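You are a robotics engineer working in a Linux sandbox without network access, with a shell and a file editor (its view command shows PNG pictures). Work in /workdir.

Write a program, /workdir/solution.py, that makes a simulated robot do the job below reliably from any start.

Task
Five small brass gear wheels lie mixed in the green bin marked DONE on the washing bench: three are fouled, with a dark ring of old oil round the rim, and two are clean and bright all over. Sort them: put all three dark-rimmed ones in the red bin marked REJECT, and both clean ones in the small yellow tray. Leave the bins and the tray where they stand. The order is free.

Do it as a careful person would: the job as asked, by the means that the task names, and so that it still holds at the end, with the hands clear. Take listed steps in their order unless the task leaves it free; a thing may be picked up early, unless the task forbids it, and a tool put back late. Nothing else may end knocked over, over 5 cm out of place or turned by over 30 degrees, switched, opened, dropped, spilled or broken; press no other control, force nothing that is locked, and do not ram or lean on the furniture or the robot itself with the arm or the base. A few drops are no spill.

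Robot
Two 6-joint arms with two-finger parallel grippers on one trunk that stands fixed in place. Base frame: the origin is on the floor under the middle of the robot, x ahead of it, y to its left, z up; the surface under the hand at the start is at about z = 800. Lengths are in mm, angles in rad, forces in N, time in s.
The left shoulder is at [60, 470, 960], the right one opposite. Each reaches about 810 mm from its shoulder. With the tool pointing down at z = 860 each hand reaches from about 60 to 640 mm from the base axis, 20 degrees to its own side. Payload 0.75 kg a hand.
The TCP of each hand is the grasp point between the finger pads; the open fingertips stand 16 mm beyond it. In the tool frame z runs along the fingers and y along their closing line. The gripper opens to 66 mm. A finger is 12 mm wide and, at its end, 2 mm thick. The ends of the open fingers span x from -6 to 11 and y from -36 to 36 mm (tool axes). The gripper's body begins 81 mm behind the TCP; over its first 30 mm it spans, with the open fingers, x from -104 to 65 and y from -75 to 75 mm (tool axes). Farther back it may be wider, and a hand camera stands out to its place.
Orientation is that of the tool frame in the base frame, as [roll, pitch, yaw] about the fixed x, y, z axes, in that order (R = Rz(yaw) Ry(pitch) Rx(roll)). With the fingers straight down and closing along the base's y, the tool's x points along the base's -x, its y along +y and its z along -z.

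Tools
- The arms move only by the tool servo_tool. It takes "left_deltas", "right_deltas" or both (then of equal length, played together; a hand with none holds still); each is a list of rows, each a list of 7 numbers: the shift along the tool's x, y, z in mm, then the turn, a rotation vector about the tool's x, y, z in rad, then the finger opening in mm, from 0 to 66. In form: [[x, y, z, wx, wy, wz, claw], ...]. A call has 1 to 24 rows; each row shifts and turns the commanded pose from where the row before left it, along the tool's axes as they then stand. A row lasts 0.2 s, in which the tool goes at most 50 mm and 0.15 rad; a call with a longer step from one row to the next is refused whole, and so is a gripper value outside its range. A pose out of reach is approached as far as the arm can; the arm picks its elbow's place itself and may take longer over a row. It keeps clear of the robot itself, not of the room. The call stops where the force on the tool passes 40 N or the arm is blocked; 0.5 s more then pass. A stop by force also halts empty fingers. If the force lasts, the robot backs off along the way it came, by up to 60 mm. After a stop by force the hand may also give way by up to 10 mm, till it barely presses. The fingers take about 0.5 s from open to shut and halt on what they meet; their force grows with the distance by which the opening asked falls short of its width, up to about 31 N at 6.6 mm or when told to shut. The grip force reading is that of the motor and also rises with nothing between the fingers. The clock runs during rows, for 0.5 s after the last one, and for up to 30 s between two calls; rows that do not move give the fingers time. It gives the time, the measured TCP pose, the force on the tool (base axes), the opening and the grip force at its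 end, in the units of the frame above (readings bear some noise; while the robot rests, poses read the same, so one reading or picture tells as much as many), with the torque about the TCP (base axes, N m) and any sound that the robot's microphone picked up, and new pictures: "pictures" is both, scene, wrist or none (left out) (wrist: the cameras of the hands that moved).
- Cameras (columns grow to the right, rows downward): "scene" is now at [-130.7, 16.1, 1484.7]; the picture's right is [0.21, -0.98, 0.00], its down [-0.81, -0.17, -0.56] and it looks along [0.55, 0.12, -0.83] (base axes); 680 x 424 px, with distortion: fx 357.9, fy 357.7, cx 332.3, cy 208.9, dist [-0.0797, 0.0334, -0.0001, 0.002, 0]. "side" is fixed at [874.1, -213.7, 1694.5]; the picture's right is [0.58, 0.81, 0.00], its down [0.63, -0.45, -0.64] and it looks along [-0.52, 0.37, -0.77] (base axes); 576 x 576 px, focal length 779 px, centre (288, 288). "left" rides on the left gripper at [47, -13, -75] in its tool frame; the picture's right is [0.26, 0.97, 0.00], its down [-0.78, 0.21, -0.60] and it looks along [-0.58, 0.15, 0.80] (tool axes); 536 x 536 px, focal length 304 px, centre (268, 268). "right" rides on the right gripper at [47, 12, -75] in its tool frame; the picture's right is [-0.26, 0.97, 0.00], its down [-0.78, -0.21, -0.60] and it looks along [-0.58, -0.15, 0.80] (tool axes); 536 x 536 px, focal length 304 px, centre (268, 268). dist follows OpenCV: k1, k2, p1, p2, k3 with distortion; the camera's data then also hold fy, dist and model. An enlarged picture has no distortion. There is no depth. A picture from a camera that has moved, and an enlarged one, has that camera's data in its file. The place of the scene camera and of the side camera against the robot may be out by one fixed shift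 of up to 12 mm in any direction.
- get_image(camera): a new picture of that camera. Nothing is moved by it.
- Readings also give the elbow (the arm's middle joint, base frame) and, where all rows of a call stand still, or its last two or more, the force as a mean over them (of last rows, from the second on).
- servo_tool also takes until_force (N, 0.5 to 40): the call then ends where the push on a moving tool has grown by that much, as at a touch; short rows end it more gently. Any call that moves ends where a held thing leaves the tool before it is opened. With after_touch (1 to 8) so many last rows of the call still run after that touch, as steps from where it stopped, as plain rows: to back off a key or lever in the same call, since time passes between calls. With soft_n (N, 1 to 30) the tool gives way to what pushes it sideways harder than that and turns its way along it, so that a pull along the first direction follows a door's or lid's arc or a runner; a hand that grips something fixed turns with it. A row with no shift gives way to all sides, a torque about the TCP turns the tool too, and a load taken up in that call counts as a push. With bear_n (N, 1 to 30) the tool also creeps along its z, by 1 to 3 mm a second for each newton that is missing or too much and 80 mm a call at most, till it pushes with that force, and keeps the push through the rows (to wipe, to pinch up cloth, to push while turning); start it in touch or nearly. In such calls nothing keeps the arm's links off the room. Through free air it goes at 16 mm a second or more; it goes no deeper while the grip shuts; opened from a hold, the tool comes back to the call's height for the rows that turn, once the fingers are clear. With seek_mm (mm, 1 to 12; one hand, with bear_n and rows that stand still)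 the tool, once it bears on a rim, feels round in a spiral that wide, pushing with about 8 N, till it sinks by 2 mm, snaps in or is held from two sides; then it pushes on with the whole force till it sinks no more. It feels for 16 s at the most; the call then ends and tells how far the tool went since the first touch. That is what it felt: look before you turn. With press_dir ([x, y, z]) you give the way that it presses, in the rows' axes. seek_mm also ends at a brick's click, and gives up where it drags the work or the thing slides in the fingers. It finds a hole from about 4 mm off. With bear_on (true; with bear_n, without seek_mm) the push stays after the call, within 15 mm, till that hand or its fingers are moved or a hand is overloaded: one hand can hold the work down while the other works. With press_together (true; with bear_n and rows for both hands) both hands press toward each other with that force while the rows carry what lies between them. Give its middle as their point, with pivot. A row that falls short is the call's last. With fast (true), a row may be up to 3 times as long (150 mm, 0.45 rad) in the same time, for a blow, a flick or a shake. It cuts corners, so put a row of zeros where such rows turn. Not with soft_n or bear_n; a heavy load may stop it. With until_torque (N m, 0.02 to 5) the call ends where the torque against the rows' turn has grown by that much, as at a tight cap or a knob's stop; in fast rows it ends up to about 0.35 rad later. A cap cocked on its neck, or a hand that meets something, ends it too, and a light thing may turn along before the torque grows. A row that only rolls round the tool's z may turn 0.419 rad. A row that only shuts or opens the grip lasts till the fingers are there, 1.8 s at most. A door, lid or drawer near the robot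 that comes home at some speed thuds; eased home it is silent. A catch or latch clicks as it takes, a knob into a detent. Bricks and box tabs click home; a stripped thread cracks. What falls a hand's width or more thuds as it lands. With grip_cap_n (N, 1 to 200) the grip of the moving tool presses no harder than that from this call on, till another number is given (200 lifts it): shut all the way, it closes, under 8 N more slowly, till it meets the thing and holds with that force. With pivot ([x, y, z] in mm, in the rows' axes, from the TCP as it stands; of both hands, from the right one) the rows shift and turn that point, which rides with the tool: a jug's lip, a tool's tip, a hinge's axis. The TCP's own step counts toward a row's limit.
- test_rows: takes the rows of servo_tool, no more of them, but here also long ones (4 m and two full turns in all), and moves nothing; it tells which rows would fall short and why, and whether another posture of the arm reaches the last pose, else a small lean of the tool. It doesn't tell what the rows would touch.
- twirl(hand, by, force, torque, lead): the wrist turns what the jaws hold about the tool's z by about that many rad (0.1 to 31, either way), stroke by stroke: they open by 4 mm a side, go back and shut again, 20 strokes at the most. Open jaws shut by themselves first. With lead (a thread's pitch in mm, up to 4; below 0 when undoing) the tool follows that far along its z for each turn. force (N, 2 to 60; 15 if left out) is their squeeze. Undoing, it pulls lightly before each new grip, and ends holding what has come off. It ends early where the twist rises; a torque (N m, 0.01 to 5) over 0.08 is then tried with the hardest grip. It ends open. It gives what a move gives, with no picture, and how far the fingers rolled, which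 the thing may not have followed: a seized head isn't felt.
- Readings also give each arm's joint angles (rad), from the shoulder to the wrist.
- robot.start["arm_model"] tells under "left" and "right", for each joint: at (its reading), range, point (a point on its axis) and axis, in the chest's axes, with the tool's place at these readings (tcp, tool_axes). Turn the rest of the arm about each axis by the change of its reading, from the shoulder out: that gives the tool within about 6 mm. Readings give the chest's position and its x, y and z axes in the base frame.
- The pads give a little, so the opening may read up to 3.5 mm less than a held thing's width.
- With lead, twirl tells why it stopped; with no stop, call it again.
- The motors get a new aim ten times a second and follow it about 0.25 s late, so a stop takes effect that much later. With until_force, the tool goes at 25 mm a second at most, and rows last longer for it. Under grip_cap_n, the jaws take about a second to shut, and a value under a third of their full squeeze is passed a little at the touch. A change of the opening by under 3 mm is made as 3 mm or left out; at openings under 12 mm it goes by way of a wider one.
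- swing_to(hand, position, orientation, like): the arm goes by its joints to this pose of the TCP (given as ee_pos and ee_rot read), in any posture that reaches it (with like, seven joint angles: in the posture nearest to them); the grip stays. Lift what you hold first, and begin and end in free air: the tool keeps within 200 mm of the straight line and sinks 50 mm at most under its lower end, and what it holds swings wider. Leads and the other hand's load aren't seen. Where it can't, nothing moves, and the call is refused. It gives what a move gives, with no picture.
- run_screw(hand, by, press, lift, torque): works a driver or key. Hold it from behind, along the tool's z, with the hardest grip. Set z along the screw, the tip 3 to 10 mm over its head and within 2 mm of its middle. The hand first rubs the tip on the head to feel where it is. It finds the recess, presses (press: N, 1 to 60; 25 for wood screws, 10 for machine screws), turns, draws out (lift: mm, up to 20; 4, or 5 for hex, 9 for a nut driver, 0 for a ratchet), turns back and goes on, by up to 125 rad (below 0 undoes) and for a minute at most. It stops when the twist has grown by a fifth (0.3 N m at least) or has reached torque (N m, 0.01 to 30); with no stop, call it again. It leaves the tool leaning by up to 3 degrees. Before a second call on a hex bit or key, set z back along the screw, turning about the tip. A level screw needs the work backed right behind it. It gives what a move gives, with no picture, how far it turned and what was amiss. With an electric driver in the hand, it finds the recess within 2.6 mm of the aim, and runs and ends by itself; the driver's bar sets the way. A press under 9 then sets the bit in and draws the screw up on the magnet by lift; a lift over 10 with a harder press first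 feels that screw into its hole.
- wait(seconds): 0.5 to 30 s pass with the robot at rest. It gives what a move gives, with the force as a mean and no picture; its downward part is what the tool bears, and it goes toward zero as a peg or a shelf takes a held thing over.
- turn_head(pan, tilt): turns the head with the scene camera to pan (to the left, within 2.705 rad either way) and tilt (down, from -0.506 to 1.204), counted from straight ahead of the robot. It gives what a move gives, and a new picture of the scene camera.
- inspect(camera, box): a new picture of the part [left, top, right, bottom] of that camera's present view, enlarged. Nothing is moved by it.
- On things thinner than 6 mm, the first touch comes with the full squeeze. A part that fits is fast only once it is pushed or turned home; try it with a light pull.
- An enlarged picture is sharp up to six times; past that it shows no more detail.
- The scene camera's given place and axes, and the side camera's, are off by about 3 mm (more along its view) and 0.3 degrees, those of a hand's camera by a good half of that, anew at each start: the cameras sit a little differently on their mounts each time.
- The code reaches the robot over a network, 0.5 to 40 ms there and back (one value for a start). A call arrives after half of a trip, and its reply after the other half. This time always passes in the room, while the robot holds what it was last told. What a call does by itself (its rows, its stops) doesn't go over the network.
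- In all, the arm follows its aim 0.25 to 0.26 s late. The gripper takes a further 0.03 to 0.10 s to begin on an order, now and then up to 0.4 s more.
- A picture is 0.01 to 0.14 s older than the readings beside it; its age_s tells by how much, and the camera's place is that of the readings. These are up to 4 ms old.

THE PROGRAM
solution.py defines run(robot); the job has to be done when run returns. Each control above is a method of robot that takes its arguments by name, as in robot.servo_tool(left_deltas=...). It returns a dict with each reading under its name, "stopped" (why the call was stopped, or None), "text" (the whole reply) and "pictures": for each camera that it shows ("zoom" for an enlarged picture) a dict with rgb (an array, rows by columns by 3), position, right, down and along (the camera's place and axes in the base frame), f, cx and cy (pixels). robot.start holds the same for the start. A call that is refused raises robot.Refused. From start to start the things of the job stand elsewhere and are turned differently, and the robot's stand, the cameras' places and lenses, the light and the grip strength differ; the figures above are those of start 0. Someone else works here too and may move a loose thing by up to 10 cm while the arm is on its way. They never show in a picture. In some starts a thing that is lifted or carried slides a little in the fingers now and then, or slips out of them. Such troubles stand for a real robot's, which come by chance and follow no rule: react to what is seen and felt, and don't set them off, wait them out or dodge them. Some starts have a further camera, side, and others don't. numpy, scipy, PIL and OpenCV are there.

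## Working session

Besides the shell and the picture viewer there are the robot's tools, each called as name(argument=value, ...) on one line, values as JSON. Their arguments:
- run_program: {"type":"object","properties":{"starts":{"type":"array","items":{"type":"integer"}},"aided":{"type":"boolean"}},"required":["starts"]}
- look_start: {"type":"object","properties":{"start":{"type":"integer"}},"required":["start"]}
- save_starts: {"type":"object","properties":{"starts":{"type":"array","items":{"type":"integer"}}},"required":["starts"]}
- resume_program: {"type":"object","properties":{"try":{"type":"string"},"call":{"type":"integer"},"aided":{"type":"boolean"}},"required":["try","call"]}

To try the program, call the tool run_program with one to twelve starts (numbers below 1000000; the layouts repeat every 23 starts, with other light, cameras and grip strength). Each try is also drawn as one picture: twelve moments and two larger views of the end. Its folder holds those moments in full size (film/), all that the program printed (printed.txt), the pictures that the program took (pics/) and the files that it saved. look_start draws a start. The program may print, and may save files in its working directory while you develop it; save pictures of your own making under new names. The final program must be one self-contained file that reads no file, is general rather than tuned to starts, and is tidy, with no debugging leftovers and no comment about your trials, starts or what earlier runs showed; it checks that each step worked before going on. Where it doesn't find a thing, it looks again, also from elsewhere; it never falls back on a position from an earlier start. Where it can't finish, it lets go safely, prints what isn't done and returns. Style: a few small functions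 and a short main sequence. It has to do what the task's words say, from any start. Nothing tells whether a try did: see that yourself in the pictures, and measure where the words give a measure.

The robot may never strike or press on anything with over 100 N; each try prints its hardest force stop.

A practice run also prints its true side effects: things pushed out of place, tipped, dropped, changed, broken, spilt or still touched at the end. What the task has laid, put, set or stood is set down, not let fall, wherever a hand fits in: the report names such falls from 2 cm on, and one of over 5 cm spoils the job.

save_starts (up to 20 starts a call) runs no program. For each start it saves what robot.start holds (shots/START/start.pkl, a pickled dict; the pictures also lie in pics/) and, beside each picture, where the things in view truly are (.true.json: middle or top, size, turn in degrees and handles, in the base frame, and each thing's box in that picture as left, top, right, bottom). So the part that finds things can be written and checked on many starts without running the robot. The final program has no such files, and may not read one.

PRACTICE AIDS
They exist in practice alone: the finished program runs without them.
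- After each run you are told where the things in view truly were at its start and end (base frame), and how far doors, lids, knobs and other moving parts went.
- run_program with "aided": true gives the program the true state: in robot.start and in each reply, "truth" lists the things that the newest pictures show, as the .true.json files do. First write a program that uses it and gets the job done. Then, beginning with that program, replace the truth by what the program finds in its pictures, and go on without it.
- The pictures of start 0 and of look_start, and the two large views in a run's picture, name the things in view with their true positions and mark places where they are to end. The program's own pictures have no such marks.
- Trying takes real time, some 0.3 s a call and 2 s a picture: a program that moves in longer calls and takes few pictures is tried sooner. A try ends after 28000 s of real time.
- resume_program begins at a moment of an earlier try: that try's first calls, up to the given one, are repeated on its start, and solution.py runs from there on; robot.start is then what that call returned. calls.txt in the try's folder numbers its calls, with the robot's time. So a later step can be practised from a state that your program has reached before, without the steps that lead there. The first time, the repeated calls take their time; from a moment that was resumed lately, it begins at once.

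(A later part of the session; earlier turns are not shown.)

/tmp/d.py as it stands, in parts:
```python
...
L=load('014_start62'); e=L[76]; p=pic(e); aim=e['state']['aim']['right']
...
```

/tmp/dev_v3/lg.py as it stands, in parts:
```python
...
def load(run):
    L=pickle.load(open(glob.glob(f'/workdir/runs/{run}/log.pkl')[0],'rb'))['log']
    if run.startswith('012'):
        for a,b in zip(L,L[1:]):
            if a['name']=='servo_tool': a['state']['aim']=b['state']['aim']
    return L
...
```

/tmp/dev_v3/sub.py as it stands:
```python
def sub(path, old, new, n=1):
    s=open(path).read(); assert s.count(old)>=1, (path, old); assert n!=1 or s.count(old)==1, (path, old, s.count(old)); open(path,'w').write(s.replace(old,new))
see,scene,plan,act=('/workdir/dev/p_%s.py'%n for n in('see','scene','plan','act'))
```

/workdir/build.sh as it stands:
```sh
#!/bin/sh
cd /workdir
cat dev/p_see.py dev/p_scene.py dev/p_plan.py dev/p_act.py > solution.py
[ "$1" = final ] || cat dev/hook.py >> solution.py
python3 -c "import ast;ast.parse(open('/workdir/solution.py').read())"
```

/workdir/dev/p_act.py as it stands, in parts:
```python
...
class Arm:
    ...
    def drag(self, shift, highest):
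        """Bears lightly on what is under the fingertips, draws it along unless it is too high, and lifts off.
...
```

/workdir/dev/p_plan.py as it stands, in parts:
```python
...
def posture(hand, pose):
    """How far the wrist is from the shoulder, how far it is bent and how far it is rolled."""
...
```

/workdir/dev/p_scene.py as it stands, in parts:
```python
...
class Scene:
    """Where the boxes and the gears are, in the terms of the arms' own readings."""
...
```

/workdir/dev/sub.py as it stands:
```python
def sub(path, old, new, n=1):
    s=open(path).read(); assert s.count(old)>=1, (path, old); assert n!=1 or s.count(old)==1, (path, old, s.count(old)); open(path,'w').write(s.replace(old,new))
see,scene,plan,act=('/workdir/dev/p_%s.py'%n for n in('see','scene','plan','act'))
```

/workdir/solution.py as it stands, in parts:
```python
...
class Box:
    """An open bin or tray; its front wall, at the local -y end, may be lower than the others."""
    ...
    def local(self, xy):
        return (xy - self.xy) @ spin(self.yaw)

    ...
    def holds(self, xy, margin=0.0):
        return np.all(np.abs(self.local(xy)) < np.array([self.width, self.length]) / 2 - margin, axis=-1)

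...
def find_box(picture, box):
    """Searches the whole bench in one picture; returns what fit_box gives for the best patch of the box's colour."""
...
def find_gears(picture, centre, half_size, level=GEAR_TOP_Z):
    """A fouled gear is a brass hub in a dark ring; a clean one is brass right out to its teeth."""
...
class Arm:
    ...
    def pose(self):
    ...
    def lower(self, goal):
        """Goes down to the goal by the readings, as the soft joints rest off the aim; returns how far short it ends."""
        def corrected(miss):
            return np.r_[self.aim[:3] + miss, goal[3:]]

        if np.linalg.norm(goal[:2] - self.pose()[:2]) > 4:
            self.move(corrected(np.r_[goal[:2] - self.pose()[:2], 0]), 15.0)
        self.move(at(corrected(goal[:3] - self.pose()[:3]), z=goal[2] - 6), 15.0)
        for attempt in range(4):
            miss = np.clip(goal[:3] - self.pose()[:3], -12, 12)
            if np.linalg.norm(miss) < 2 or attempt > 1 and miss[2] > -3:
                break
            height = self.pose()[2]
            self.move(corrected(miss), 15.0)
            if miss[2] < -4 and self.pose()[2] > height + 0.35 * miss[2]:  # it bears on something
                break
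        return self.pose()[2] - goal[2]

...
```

View /workdir/pics/a.png

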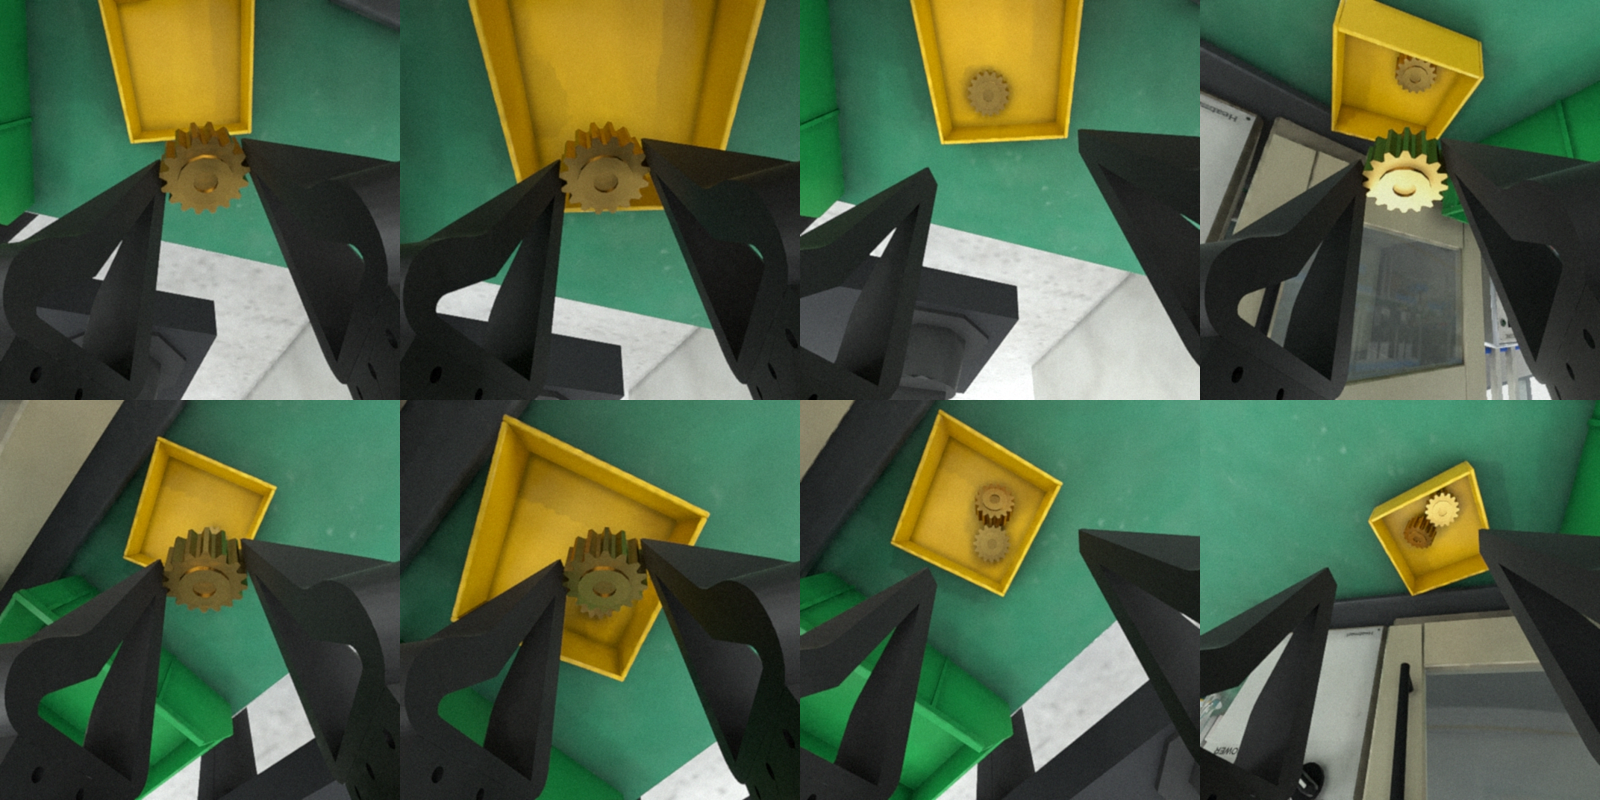

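```bash
cd /workdir && cat > /tmp/aim.py <<'EOF'
import json,sys,numpy as np
from PIL import Image
sys.path.insert(0,'/workdir')
import solution as S
def pic(k):
    d=json.load(open(f'runs/035_start247/pics/{k}.json'))
    d={a:(np.array(b) if isinstance(b,list) else b) for a,b in d.items()}
    d['rgb']=np.array(Image.open(f'runs/035_start247/pics/{k}.png').convert('RGB'));return d
for k in ['024_right','027_right','033_right','159_right','162_right','165_right','173_right','180_right']:
    p=pic(k)
    if k.startswith('024'): print([a for a in p])
    C=np.c_[p['right'],p['down'],p['along']]; T=np.array([[-0.26,0.97,0],[-0.78,-0.21,-0.6],[-0.58,-0.15,0.8]]).T
    R=C@np.linalg.inv(T); tcp=p['position']-R@(47,12,-75); tip=tcp+10*R[:,2]
    aim=tip+R[:,2]*(S.AIM_Z-tip[2])/R[2,2]
    b=S.Box("yellow",110,110,40,40,3); pose,seen,wrong=S.find_box(p,b); b.xy,b.yaw=pose[:2],pose[2]
    g=[(x.kind,x.shows,x.xy.round(),b.local(x.xy).round()) for x in S.find_gears(p,b.xy,55) if b.holds(x.xy,10)]
    print(k,'tip',tip.round(),'z',R[:,2].round(2),'y',R[:,1].round(2),'aim',aim[:2].round(),'local',b.local(aim[:2]).round(),'box',pose[:2].round(),np.degrees(pose[2]).round(),g)
EOF
python3 /tmp/aim.py
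```

```text
['position', 'right', 'down', 'along', 'f', 'cx', 'cy', 'age_s', 'rgb']
024_right tip [ 480. -480.  958.] z [ 0.1   0.1  -0.99] y [ 0.44 -0.89 -0.04] aim [ 493. -466.] local [-11. -12.] box [ 502. -452.] 13.0 []
027_right tip [ 496. -459.  864.] z [ 0.02  0.11 -0.99] y [ 0.46 -0.88 -0.08] aim [ 497. -455.] local [-15.   7.] box [ 514. -458.] 15.0 []
033_right tip [ 490. -469.  946.] z [-0.02  0.11 -0.99] y [ 0.46 -0.88 -0.1 ] aim [ 487. -455.] local [-26.   2.] box [ 512. -450.] 17.0 [('clean', 'teeth', array([ 487., -444.]), array([-22.,  13.]))]
159_right tip [ 453. -491.  950.] z [ 0.46  0.32 -0.83] y [-0.7   0.7  -0.11] aim [ 521. -443.] local [-3.  1.] box [ 524. -444.] 11.0 [('clean', 'teeth', array([ 502., -438.]), array([-21.,  11.]))]
162_right tip [ 484. -457.  958.] z [ 0.23 -0.15 -0.96] y [-0.63 -0.77 -0.03] aim [ 516. -477.] local [  8. -26.] box [ 502. -454.] 15.0 []
165_right tip [ 502. -479.  864.] z [ 0.17 -0.22 -0.96] y [-0.62 -0.77  0.08] aim [ 509. -488.] local [ -7. -22.] box [ 510. -465.] 14.0 []
173_right tip [ 471. -456.  946.] z [ 0.13 -0.23 -0.96] y [-0.62 -0.77  0.11] aim [ 487. -485.] local [-19.  12.] box [ 496. -464.] 99.0 [('clean', 'teeth', array([ 470., -451.]), array([17., 24.])), ('clean', 'teeth', array([ 491., -485.]), array([-20.,   8.]))]
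180_right tip [ 443. -477.  990.] z [-0.   -0.01 -1.  ] y [0.01 1.   0.  ] aim [ 442. -478.] local [-15.  64.] box [ 502. -452.] 101.0 [('clean', 'teeth', array([ 475., -439.]), array([17., 25.]))]
```

```bash
cd /workdir && cp solution.py dev/final_v4_ok.py && ./build.sh && cat dev/hook.py && cat dev/bel.py && cat dev/lg.py
```

```text
# ---- development hook
import sys as _sys, pickle as _pickle, traceback as _tb
np.set_printoptions(precision=1, suppress=True)
_LOG = []
class _Spy:
    def __init__(s, robot): s._r = robot; s.start = robot.start; s.Refused = robot.Refused
    def __getattr__(s, name):
        f = getattr(s._r, name)
        def call(**k):
            r = f(**k)
            st = _state()
            if name == 'servo_tool' and st and 'poses' in _sys._getframe(1).f_locals: st['aim'][next(n for n in k if n.endswith('_deltas'))[:-7]] = _sys._getframe(1).f_locals['poses'][-1].copy()
            e = {n: v for n, v in r.items() if n not in ('text', 'pictures')}
            e['pictures'] = {n: {**{a: b for a, b in p.items() if a != 'rgb'}, 'jpg': cv2.imencode('.png', np.asarray(p['rgb']))[1]} for n, p in r.get('pictures', {}).items()}
            _LOG.append(dict(name=name, args=k, r=e, where=[fr.name for fr in _tb.extract_stack()[:-1]][-5:], state=st))
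            if r.get('stopped'): print('   STOP call', len(_LOG), r['stopped'][:150])
            return r
        return call
_ARMS = []
_init = Arm.__init__
def _arm_init(s, *a): _init(s, *a); _ARMS.append(s)
Arm.__init__ = _arm_init
def _state():
    if not _ARMS: return None
    sc = _ARMS[-1].scene
    return dict(aim={a.hand: a.aim.copy() for a in _ARMS[-2:]}, load={a.hand: sc.held is not None for a in _ARMS[-2:]}, gears=[(g.kind, g.xy.copy(), g.shows) for g in sc.gears], boxes={n: (None if b.xy is None else (*b.xy, b.yaw)) for n, b in sc.boxes.items()}, offset=sc.offset.copy(), back=sc.back)
_run = run
def run(robot):
    _LOG.clear()
    try: _run(_Spy(robot))
    finally: _pickle.dump(dict(start_truth=robot.start.get('truth'), log=_LOG), open('log.pkl', 'wb'))
_next_move = next_move
def next_move(scene):
    m = _next_move(scene)
    print(len(_LOG), m[0], m[1].kind, m[1].xy.round(), '->', m[2].colour, m[2].world(m[3][0]).round() if len(m[3]) == 1 else '')
    return m
_slide = slide_free
def slide_free(scene, arm, box, gear, nearer):
    print("   slide", arm.hand, len(_LOG), gear.shows, nearer); _slide(scene, arm, box, gear, nearer); print('   slid to', gear.xy.round())
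import sys
exec(open('/workdir/dev/lg.py').read().split("if __name__")[0])
L=load(sys.argv[1]); last=None; col=sys.argv[4]
for i in range(int(sys.argv[2]),min(int(sys.argv[3]),len(L))):
    s=L[i]['state']; b=s['boxes'][col]; kind={'red':'fouled','yellow':'clean'}[col]
    cur=f"{np.round(b[:2])} {np.degrees(b[2]):.0f} "+' '.join(f'{sh[0]}({xy[0]:.0f},{xy[1]:.0f})' for k,xy,sh in s['gears'] if k==kind)
    if cur!=last: print(i,'/'.join(L[i-1]['where'][-4:-1]),cur); last=cur
import sys,pickle
exec(open('/workdir/dev/p_see.py').read()+open('/workdir/dev/p_scene.py').read()+open('/workdir/dev/p_plan.py').read())
import glob
sys.path.insert(0,'/workdir/dev'); from mont import mont
np.set_printoptions(precision=1,suppress=True,linewidth=200)
def load(run):
    L=pickle.load(open(glob.glob(f'/workdir/runs/{run}/log.pkl')[0],'rb'))['log']
    if run.startswith('012'):
        for a,b in zip(L,L[1:]):
            if a['name']=='servo_tool': a['state']['aim']=b['state']['aim']
    return L
def pic(e):
    p=dict(next(iter(e['r']['pictures'].values()))); p['rgb']=cv2.imdecode(p['jpg'],1); return p
def line(i,e):
    w='/'.join(x for x in e['where'] if x not in('call','run','play','move','<module>','try_move','carry'))
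    if e['name']!='servo_tool': return f"{i+1} {e['name']} {w}"
    h='left' if 'left_deltas' in e['args'] else 'right'; r=e['r']; aim=e['state']['aim'][h]
    R=Rotation.from_euler('xyz',r[h+'_ee_rot']).as_matrix(); tips=r[h+'_ee_pos']+10*R[:,2]; F=np.array(r[h+'_contact_force'])
    return f"{i+1} {h[0]} {w} n{len(e['args'][h+'_deltas'])} aim{aim[:3].round()} {np.degrees(aim[3:]).round()} s{posture(h,aim)[0]:.0f} err{(tips-aim[:3]).round()} F{F.round()} {np.linalg.norm(F):.0f} w{r[h+'_gripper_width']}"+(' STOP' if r['stopped'] else '')
if __name__=='__main__':
    L=load(sys.argv[1]); a,b=int(sys.argv[2]),int(sys.argv[3])
    for i in range(a-1,min(b,len(L))):
        print(line(i,L[i]))
        if L[i]['r'].get('stopped'): print('   ',L[i]['r']['stopped'])
```

run_program(starts=[247])

```text
start 247: the program ran to its end; ended at 196 s after 138 calls; force stops 0; side effects: none; picture: runs/036_start247/film.png
truly, at the start (base frame, mm): oily pinion middle [455.0, -218.0, 812.0], turned 90.0 degrees; inspection reject bin top [431.0, 55.0, 804.0], turned -164.0 degrees; oily pinion middle [405.0, -188.0, 812.0], turned 90.0 degrees; oily pinion middle [505.0, -248.0, 812.0], turned 90.0 degrees; brass pinion middle [405.0, -248.0, 812.0], turned 90.0 degrees; first kit tray top [516.0, -458.0, 803.0], turned 113.0 degrees; brass pinion middle [505.0, -188.0, 812.0], turned 90.0 degrees; parts bin middle [431.0, 55.0, 835.0], turned -164.0 degrees; drying cabinet door middle [628.0, -361.0, 1000.0], turned to 0.0 degrees (shut 0.0, open 110.0); drying heat dial middle [636.0, -605.0, 1025.0], turned to 0.0 degrees (shut 0.0, open 120.0); kit tray middle [516.0, -458.0, 820.0], turned 111.0 degrees; parts bin middle [455.0, -218.0, 845.0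], turned -90.0 degrees; ultrasonic cleaner power switch middle [686.0, 30.0, 957.0], turned to 0.0 degrees (shut 0.0, open 90.0); wash button middle [692.0, 145.0, 962.0], slid to -0.0 (shut 0.0, open 4.0); washing bench first drawer middle [498.0, 70.0, 676.0], slid to 0.0 (shut 0.0, open 331.0); wash time dial middle [686.0, 90.0, 882.0], turned to 0.0 degrees (shut 0.0, open 60.0)
truly, at the end (base frame, mm): oily pinion middle [384.0, 37.0, 812.0], turned 115.0 degrees; inspection reject bin top [404.0, 38.0, 804.0], turned -159.0 degrees; oily pinion middle [417.0, -23.0, 812.0], turned 84.0 degrees; oily pinion middle [389.0, 73.0, 812.0], turned -115.0 degrees; brass pinion middle [488.0, -450.0, 811.0], turned 51.0 degrees; first kit tray top [506.0, -444.0, 803.0], turned 112.0 degrees; brass pinion middle [527.0, -415.0, 811.0], turned 83.0 degrees; kit tray middle [506.0, -444.0, 820.0], turned 110.0 degrees; drying heat dial middle [636.0, -605.0, 1025.0], turned to 0.0 degrees (shut 0.0, open 120.0); drying cabinet power switch middle [636.0, -715.0, 1025.0], turned to 0.0 degrees (shut 0.0, open 90.0); side panel middle [505.0, 840.0, 815.0], turned -90.0 degrees
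truly, parts that move: drying cabinet door turns from 0 (shut) to 110 (open) degrees: 0 at the start, 0 to 0 on the way, 0 at the end; drying heat dial turns from 0 (shut) to 120 (open) degrees: 0 at the start, 0 to 0 on the way, 0 at the end; ultrasonic cleaner power switch turns from 0 (shut) to 90 (open) degrees: 0 at the start, 0 to 0 on the way, 0 at the end; wash button slides from 0 (shut) to 4 (open) mm: -0 at the start, -0 to -0 on the way, -0 at the end; washing bench first drawer slides from 0 (shut) to 331 (open) mm: 0 at the start, 0 to 0 on the way, 0 at the end; wash time dial turns from 0 (shut) to 60 (open) degrees: 0 at the start, 0 to 0 on the way, 0 at the end; drying cabinet power switch turns from 0 (shut) to 90 (open) degrees: 0 at the start, 0 to 0 on the way, 0 at the end; washing bench second drawer slides from 0 (shut) to 331 (open) mm: 0 at the start, 0 to 0 on the way, 0 at the end
6 right clean [ 396. -252.] -> yellow 
26 right fouled [ 399. -194.] -> red 
51 right fouled [ 445. -232.] -> red 
74 right fouled [ 493. -262.] -> red 
108 right clean [ 485. -214.] -> yellow 
Trouble: the clean gear isn't seen where it was set down.
Done: 3 of 3 fouled gears are in the red box.
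Done: 2 of 2 clean gears are in the yellow box.
```

```bash
cd /workdir && python3 dev/bel.py 036_start247 1 200 red; python3 dev/lg.py 036_start247 38 106 | grep -v pick_up | cut -c1-170
```

```text
38 r hover/travel/rise n9 aim[ 395. -198.  958.] [ -1.   4. 107.] s469 err[ -1. -10. -18.] F[ -1.  -0. -11.] 11 w34.9
39 r put_down/hover/travel n7 aim[441.   8. 958.] [  6.  13. 108.] s565 err[-16. -35.  -5.] F[-18. -21.  -6.] 28 w34.6
40 turn_head put_down/hover/scene_picture
41 get_image put_down/hover/look/look_at_box/picture
42 r put_down n7 aim[433.   4. 858.] [  1.  11. 102.] s577 err[-1. -9. -5.] F[-22. -24.  -2.] 33 w34.6
43 get_image put_down/look/look_at_box/picture
44 r put_down/lower n1 aim[441. -11. 858.] [  1.  11. 102.] s571 err[ -2.  -9. -19.] F[17. 20. -1.] 26 w34.6
45 r put_down/lower n5 aim[443.  -8. 809.] [  1.  11. 102.] s571 err[ 3. -3.  5.] F[-6. -7.  7.] 12 w34.6
46 r put_down/lower n1 aim[437. -12. 810.] [  1.  11. 102.] s565 err[8. 1. 4.] F[23. 23.  9.] 33 w34.6
47 r put_down/lower n1 aim[432. -16. 811.] [  1.  11. 102.] s559 err[ 8. -0.  3.] F[22. 22.  8.] 32 w34.6
48 r put_down/set_opening n3 aim[432. -16. 811.] [  1.  11. 102.] s559 err[ 7. -1.  3.] F[10. 10.  7.] 16 w41.0
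49 r put_down/rise n9 aim[432. -16. 958.] [  2.  12. 102.] s565 err[ -3. -27. -22.] F[22. 24.  4.] 33 w41.4
50 r put_down/set_opening n3 aim[432. -16. 958.] [  2.  12. 102.] s565 err[ -3. -28. -22.] F[18. 19.  1.] 26 w65.5
51 get_image put_down/look/look_at_box/picture
52 r approach/hover/travel n16 aim[ 445. -232.  958.] [ 5. -3. -0.] s483 err[-12.   9. -13.] F[17. 14.  1.] 22 w50.4
53 get_image approach/hover/look/look_at_gears/picture
60 r hover/travel/rise n9 aim[ 454. -226.  958.] [ 8. -3. -1.] s484 err[-19.   5. -19.] F[ -1.  -1. -11.] 11 w34.9
61 r put_down/hover/travel n9 aim[409.  31. 958.] [13.  8.  9.] s565 err[-31. -24.  -5.] F[-14. -23.  -5.] 27 w34.9
62 turn_head put_down/hover/scene_picture
63 get_image put_down/hover/look/look_at_box/picture
64 r put_down/hover/travel n3 aim[398.  33. 958.] [ 9. 10. 16.] s565 err[-23. -24.  -6.] F[-2. -0.  2.] 3 w34.9
65 r put_down n7 aim[398.  33. 858.] [ 6.  6. 16.] s581 err[-6. -7. -5.] F[-17. -27.  -2.] 32 w34.9
66 get_image put_down/look/look_at_box/picture
67 r put_down/lower n1 aim[402.  43. 858.] [ 7.  6. 16.] s589 err[-3. -8. -5.] F[-18. -31.  -4.] 36 w34.9
68 r put_down/lower n5 aim[399.  43. 810.] [ 6.  6. 16.] s587 err[ 4. -2.  2.] F[6. 8. 7.] 12 w34.9
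69 r put_down/lower n1 aim[395.  40. 815.] [ 6.  6. 16.] s583 err[ 6. -1. -5.] F[21. 31.  7.] 38 w34.2
70 r put_down/lower n1 aim[393.  39. 821.] [ 6.  6. 16.] s582 err[  6.  -2. -12.] F[19. 29.  1.] 35 w34.2
71 r put_down/set_opening n3 aim[393.  39. 821.] [ 6.  6. 16.] s582 err[  5.  -4. -12.] F[10. 13.  0.] 17 w42.5
72 r put_down/rise n8 aim[393.  39. 958.] [ 9. 10. 16.] s565 err[-20. -25. -24.] F[16. 26.  2.] 31 w42.1
73 r put_down/set_opening n3 aim[393.  39. 958.] [ 9. 10. 16.] s565 err[-20. -25. -24.] F[17. 27.  3.] 32 w65.9
74 get_image put_down/look/look_at_box/picture
75 r approach/hover/travel n13 aim[ 493. -262.  958.] [  9. -10. -61.] s504 err[-20.  24. -14.] F[19. 13.  0.] 23 w51.1
76 get_image approach/hover/look/look_at_gears/picture
95 r hover/travel/rise n9 aim[ 484. -271.  958.] [ 12. -15. -62.] s498 err[-29.  32. -20.] F[  0.  -2. -11.] 11 w35.3
96 r put_down/hover/travel n24 aim[400.  79. 958.] [ 0. 27. 91.] s547 err[ -1. -72.  -5.] F[-16. -18.  -5.] 25 w35.3
97 turn_head put_down/hover/scene_picture
98 get_image put_down/hover/look/look_at_box/picture
99 r put_down n7 aim[399.  87. 858.] [-1. 28. 93.] s567 err[  2. -23.  -6.] F[-17. -23.  -0.] 29 w35.3
100 get_image put_down/look/look_at_box/picture
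101 r put_down/lower n1 aim[405.  82. 858.] [-1. 28. 93.] s566 err[  0. -19.  -6.] F[-8. -9.  2.] 12 w35.3
102 r put_down/lower n5 aim[406.  79. 811.] [-1. 28. 93.] s572 err[ 4. -3.  6.] F[ -8. -12.   9.] 17 w34.6
103 r put_down/lower n1 aim[402.  75. 811.] [-1. 28. 93.] s567 err[8. 2. 6.] F[20. 22.  9.] 31 w34.6
104 r put_down/lower n1 aim[398.  71. 811.] [-1. 28. 93.] s561 err[9. 2. 5.] F[20. 23.  8.] 31 w34.2
105 r put_down/set_opening n3 aim[398.  71. 811.] [-1. 28. 93.] s561 err[9. 1. 6.] F[12. 13.  6.] 18 w41.4
106 r put_down/rise n9 aim[398.  71. 958.] [-1. 28. 93.] s540 err[  3. -68. -23.] F[17. 20. -0.] 27 w42.5Traceback (most recent call last):
  File "/workdir/dev/bel.py", line 6, in <module>
    cur=f"{np.round(b[:2])} {np.degrees(b[2]):.0f} "+' '.join(f'{sh[0]}({xy[0]:.0f},{xy[1]:.0f})' for k,xy,sh in s['gears'] if k==kind)
                    ~^^^^
TypeError: 'NoneType' object is not subscriptable
```

```bash
cd /workdir && python3 dev/bel.py 036_start247 1 200 yellow; python3 dev/lg.py 036_start247 16 27 | cut -c1-170;  python3 dev/lg.py 036_start247 116 132 | cut -c1-170; cat dev/show.py
```

```text
16 r put_down/hover/travel n7 aim[ 497. -470.  958.] [   3.    4. -155.] s467 err[-10.  -8.  -0.] F[-18.   0.  -6.] 19 w35.6
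17 turn_head put_down/hover/scene_picture
18 get_image put_down/hover/look/look_at_box/picture
19 r put_down n7 aim[ 494. -460.  858.] [   4.    1. -153.] s432 err[ 1. -1.  6.] F[4. 1. 5.] 7 w35.6
20 get_image put_down/look/look_at_box/picture
21 r put_down/lower n1 aim[ 493. -465.  858.] [   4.    1. -153.] s432 err[1. 1. 4.] F[4. 1. 5.] 6 w35.6
22 r put_down/lower n5 aim[ 494. -468.  807.] [   4.    1. -153.] s424 err[5. 1. 6.] F[4. 0. 8.] 9 w35.6
23 r put_down/set_opening n3 aim[ 494. -468.  807.] [   4.    1. -153.] s424 err[4. 1. 4.] F[-0.  1.  5.] 5 w42.5
24 r put_down/rise n9 aim[ 494. -468.  958.] [   4.    1. -153.] s461 err[-10.  -1. -14.] F[-0. -1. -9.] 9 w42.5
25 r put_down/set_opening n3 aim[ 494. -468.  958.] [   4.    1. -153.] s461 err[-10.  -2. -14.] F[-2. -1. -9.] 9 w65.9
26 get_image put_down/look/look_at_box/picture
27 r approach/hover/travel n24 aim[ 435. -299.  958.] [2. 1. 8.] s453 err[-5. -4. -5.] F[-9. -5. -5.] 12 w51.1
116 r pick_up/lower n1 aim[ 501. -194.  815.] [ 7.  9. 57.] s486 err[ 1. -4. -0.] F[-14.  -9.   2.] 17 w51.1
117 get_image pick_up/picture
118 r pick_up/set_opening n3 aim[ 501. -194.  815.] [ 7.  9. 57.] s486 err[ 1. -3. -0.] F[-10.  -5.   2.] 11 w35.3
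119 r hover/travel/rise n9 aim[ 501. -194.  958.] [ 7.  9. 57.] s502 err[-18. -22. -22.] F[ -1.  -0. -11.] 11 w34.9
120 r put_down/hover/travel n8 aim[ 522. -433.  958.] [23. 25. 53.] s381 err[-60. -66.  -5.] F[12. -3. -1.] 13 w34.9
121 turn_head put_down/hover/scene_picture
122 get_image put_down/hover/look/look_at_box/picture
123 r put_down/hover/travel n3 aim[ 537. -416.  958.] [29. 23. 51.] s352 err[-78. -64.  -7.] F[16. -7. -2.] 17 w34.9
124 r put_down n7 aim[ 537. -416.  858.] [29. 23. 51.] s366 err[-23. -16.   1.] F[-13.  -0.   2.] 14 w34.9
125 get_image put_down/look/look_at_box/picture
126 r put_down/lower n1 aim[ 540. -424.  858.] [29. 23. 51.] s370 err[-21. -15.   1.] F[-15.   2.   1.] 15 w34.9
127 r put_down/lower n4 aim[ 538. -425.  818.] [29. 23. 51.] s380 err[ 1. -5.  8.] F[-14.  -4.  10.] 18 w34.9
128 r put_down/lower n1 aim[ 535. -419.  816.] [29. 23. 51.] s377 err[ 5. -6.  9.] F[-2. -5.  9.] 10 w34.9
129 r put_down/lower n1 aim[ 531. -418.  815.] [29. 23. 51.] s373 err[ 9. -8. 10.] F[13. -8.  8.] 18 w34.9
130 r put_down/set_opening n3 aim[ 531. -418.  815.] [29. 23. 51.] s373 err[ 8. -7.  9.] F[10. -6.  6.] 13 w41.0
131 r put_down/rise n9 aim[ 531. -418.  958.] [29. 23. 51.] s348 err[-77. -62.  -8.] F[11. -1. -5.] 12 w42.1
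132 r put_down/set_opening n3 aim[ 531. -418.  958.] [29. 23. 51.] s348 err[-79. -62.  -8.] F[ 8. -1. -6.] 10 w65.9
import sys
exec(open('/workdir/dev/lg.py').read().split("if __name__")[0])
L=load(sys.argv[1]); ims=[]
for a in sys.argv[3:]:
    i=int(a)-1
    while not L[i]['r']['pictures']: i+=1
    im=pic(L[i])['rgb']; k=int(sys.argv[2])/im.shape[0]; im=cv2.resize(im,None,fx=k,fy=k,interpolation=cv2.INTER_AREA)
    cv2.putText(im,str(i+1),(3,16),0,0.6,(255,0,255),2); ims.append(im)
mont(ims,max(1,1500//max(i.shape[1] for i in ims)),'/workdir/pics/a.png')Traceback (most recent call last):
  File "/workdir/dev/bel.py", line 6, in <module>
    cur=f"{np.round(b[:2])} {np.degrees(b[2]):.0f} "+' '.join(f'{sh[0]}({xy[0]:.0f},{xy[1]:.0f})' for k,xy,sh in s['gears'] if k==kind)
                    ~^^^^
TypeError: 'NoneType' object is not subscriptable
```

```bash
cd /workdir && cat > dev/drag.py <<'EOF'
import sys
exec(open('/workdir/dev/lg.py').read().split("if __name__")[0])
def tip(e,h):
    r=e['r'];R=Rotation.from_euler('xyz',r[h+'_ee_rot']).as_matrix();return r[h+'_ee_pos']+10*R[:,2]
for pat in sys.argv[1:]:
  for d in sorted(glob.glob(f'/workdir/runs/{pat}')):
    run=d.split('/')[-1]; L=load(run)
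    sc=[e for e in L if e['name']=='turn_head' and 'survey' in e['where']]
    sc=[sc[0],[e for e in sc if e['args']['pan']==0][-1]]
    moved={}
    for c in ('red','yellow'):
        b=Scene().boxes[c]; P=[find_box(pic(e),b)[0] for e in sc]; moved[c]=(P[1][:2]-P[0][:2]).round() if P[0] is not None and P[1] is not None else None
    tot={'red':np.zeros(2),'yellow':np.zeros(2),'green':np.zeros(2)}; rows=[]
    i=0
    while i<len(L):
        e=L[i]
        if e['name']=='servo_tool' and 'put_down' in e['where'] and 'lower' in e['where']:
            h='left' if 'left_deltas' in e['args'] else 'right'; j=i
            while 'lower' in L[j]['where']: j+=1
            k=next((k for k in range(i,j) if L[k]['state']['aim'][h][2]<835),None)
            if k is not None:
                t0,t1=tip(L[k],h),tip(L[j],h)
                c=min(e['state']['boxes'],key=lambda c:np.linalg.norm(np.array(e['state']['boxes'][c][:2])-t0[:2]))
                tot[c]+=(t1-t0)[:2]
                rows.append(f"{c[0]} s{posture(h,L[k]['state']['aim'][h])[0]:.0f} z{t0[2]:.0f}>{t1[2]:.0f} Fz{L[k]['r'][h+'_contact_force'][2]:.0f} {(t1-t0)[:2].round()}")
            i=j
        i+=1
    print(run,'red',moved['red'],'corr',tot['red'].round(),'| yellow',moved['yellow'],'corr',tot['yellow'].round()); print('     ','; '.join(rows))
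EOF
python3 dev/drag.py '036_*' '034_*'
```

```text
036_start247 red [-27. -18.] corr [-13. -17.] | yellow [-12.  14.] corr [1. 6.]
      y s424 z813>812 Fz8 [-1. -0.]; r s571 z814>814 Fz7 [-7. -6.]; r s587 z812>809 Fz7 [-4. -7.]; r s572 z818>817 Fz9 [-2. -4.]; y s380 z826>824 Fz10 [1. 6.]
034_start224 red [-23. -12.] corr [-12. -19.] | yellow [-3.  1.] corr [ 4. -1.]
      y s425 z814>813 Fz5 [ 0. -0.]; r s577 z814>814 Fz7 [-5. -8.]; r s586 z812>809 Fz4 [-4. -6.]; y s398 z822>822 Fz16 [ 4. -1.]; r s578 z815>814 Fz6 [-3. -6.]Traceback (most recent call last):
  File "/workdir/dev/drag.py", line 9, in <module>
    sc=[sc[0],[e for e in sc if e['args']['pan']==0][-1]]
        ~~^^^
IndexError: list index out of range
```

```bash
cd /workdir && python3 - <<'EOF'
s=open('dev/drag.py').read()
s=s.replace("sc=[e for e in L if e['name']=='turn_head' and 'survey' in e['where']]","sc=[e for e in L if 'survey' in e['where'] and 'scene_picture' in e['where']]").replace("e['args']['pan']==0","e['args'].get('pan',0)==0")
open('dev/drag.py','w').write(s)
EOF
python3 dev/drag.py '034_*' '033_*' 2>&1 | cut -c1-260
```

```text
034_start224 red [-23. -12.] corr [-12. -19.] | yellow [-3.  1.] corr [ 4. -1.]
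      y s425 z814>813 Fz5 [ 0. -0.]; r s577 z814>814 Fz7 [-5. -8.]; r s586 z812>809 Fz4 [-4. -6.]; y s398 z822>822 Fz16 [ 4. -1.]; r s578 z815>814 Fz6 [-3. -6.]
034_start225 red [-1. -0.] corr [ 3. -4.] | yellow [1. 0.] corr [-1.  4.]
      y s459 z815>815 Fz9 [0. 1.]; y s454 z817>812 Fz9 [-1.  3.]; g s543 z819>814 Fz9 [-2.  1.]; r s469 z821>819 Fz12 [ 1. -1.]; g s531 z816>815 Fz7 [-1.  1.]; r s426 z819>816 Fz9 [ 1. -2.]; g s508 z820>816 Fz7 [0. 0.]; r s494 z819>816 Fz8 [ 1. -1.]
034_start226 red [-1. -2.] corr [-11. -12.] | yellow [-0.  0.] corr [5. 1.]
      r s562 z813>811 Fz10 [-6. -5.]; r s563 z815>812 Fz9 [-4. -5.]; r s548 z815>810 Fz10 [-1. -2.]; y s386 z816>814 Fz9 [-1.  1.]; y s328 z821>821 Fz8 [ 6. -0.]
034_start227 red [-2.  1.] corr [-3.  1.] | yellow [-5. -7.] corr [-6. -3.]
      r s455 z818>817 Fz12 [ 1. -0.]; r s390 z820>812 Fz16 [-4.  2.]; y s451 z822>812 Fz11 [-1. -3.]; r s446 z812>813 Fz14 [0. 0.]; g s506 z815>815 Fz14 [-1.  1.]; y s455 z818>812 Fz6 [-5.  0.]
034_start228 red [ 3. -0.] corr [-1.  1.] | yellow [-3. -2.] corr [-10.  -7.]
      y s409 z818>812 Fz11 [-2. -3.]; r s436 z814>811 Fz6 [-2.  2.]; r s386 z817>816 Fz10 [ 1. -1.]; g s476 z820>813 Fz12 [-2. -1.]; r s427 z816>816 Fz6 [-0. -0.]; y s401 z818>815 Fz19 [-8. -4.]
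034_start229 red [-2.  1.] corr [-4.  6.] | yellow [-5. -3.] corr [-5.  4.]
      r s387 z814>810 Fz11 [-3.  2.]; r s344 z816>810 Fz15 [-2.  0.]; r s312 z818>814 Fz19 [1. 3.]; y s566 z810>806 Fz4 [1. 1.]; y s569 z820>814 Fz5 [-2. -2.]; y s562 z813>806 Fz7 [-3.  7.]; y s557 z826>814 Fz10 [-1. -2.]
034_start230 red [-1. -0.] corr [-6. -3.] | yellow [-0. -1.] corr [-7.  5.]
      r s404 z812>811 Fz9 [-1. -4.]; r s399 z817>812 Fz11 [-4.  1.]; y s572 z813>807 Fz10 [-2.  5.]; y s470 z814>811 Fz5 [-2. -2.]; y s563 z809>808 Fz8 [-2.  3.]; y s465 z820>817 Fz12 [-0. -1.]
034_start231 red [0. 2.] corr [ -5. -11.] | yellow [-0. -0.] corr [-3. -3.]
      y s453 z820>811 Fz11 [-2. -1.]; r s585 z818>814 Fz6 [-2. -6.]; y s445 z822>814 Fz10 [-1. -1.]; r s590 z820>815 Fz5 [-3. -7.]; g s500 z820>814 Fz9 [-2. -2.]; r s419 z815>812 Fz8 [-0.  1.]
034_start232 red [-0.  0.] corr [-5.  2.] | yellow [-7. -0.] corr [3. 3.]
      r s346 z812>812 Fz11 [ 0. -0.]; r s432 z814>814 Fz6 [ 0. -0.]; r s446 z816>814 Fz11 [-5.  2.]; y s573 z812>811 Fz8 [ 1. -1.]; y s560 z815>818 Fz1 [1. 0.]; y s567 z810>809 Fz7 [-1.  2.]; y s558 z820>822 Fz4 [2. 1.]
034_start233 red [-2.  1.] corr [-11.   4.] | yellow [0. 1.] corr [-6. 13.]
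      r s442 z812>810 Fz8 [-1.  0.]; r s403 z815>811 Fz10 [-5. -1.]; r s429 z817>817 Fz17 [-5.  5.]; y s581 z809>810 Fz15 [-2.  4.]; y s529 z814>814 Fz5 [0. 0.]; y s559 z807>806 Fz11 [-4.  9.]; y s508 z814>813 Fz5 [0. 0.]
034_start234 red [-6. -4.] corr [ -3. -12.] | yellow [0. 0.] corr [-4.  0.]
      y s396 z814>810 Fz10 [-2. -2.]; r s590 z815>814 Fz7 [-1. -1.]; y s384 z815>812 Fz9 [-2.  2.]; r s573 z817>814 Fz12 [-1. -6.]; r s574 z815>814 Fz7 [-1. -5.]
034_start240 red [-1.  0.] corr [0. 2.] | yellow [-1. -0.] corr [-2. -1.]
      r s440 z814>814 Fz5 [0. 0.]; y s479 z816>811 Fz9 [-3. -2.]; r s445 z819>819 Fz9 [1. 0.]; r s385 z818>814 Fz11 [-1.  1.]; y s477 z817>815 Fz12 [1. 1.]
033_start217 red [-2.  0.] corr [0. 0.] | yellow [-6. -4.] corr [-3. -3.]
      y s476 z817>815 Fz18 [-3. -3.]
```

```bash
cd /workdir && python3 - <<'EOF'
exec(open('/workdir/dev/sub.py').read())
sub(act,"""            miss = np.clip(goal[:3] - self.pose()[:3], -12, 12)
""","""            miss = np.clip(goal[:3] - self.pose()[:3], -12, 12)
            if self.scene.held:  # the gear may be down already, and would drag the box along
                miss = np.minimum(miss, 0) * (0, 0, 1)
""")
EOF
./build.sh && grep -n "drag the box" solution.py
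```

```text
792:            if self.scene.held:  # the gear may be down already, and would drag the box along
```

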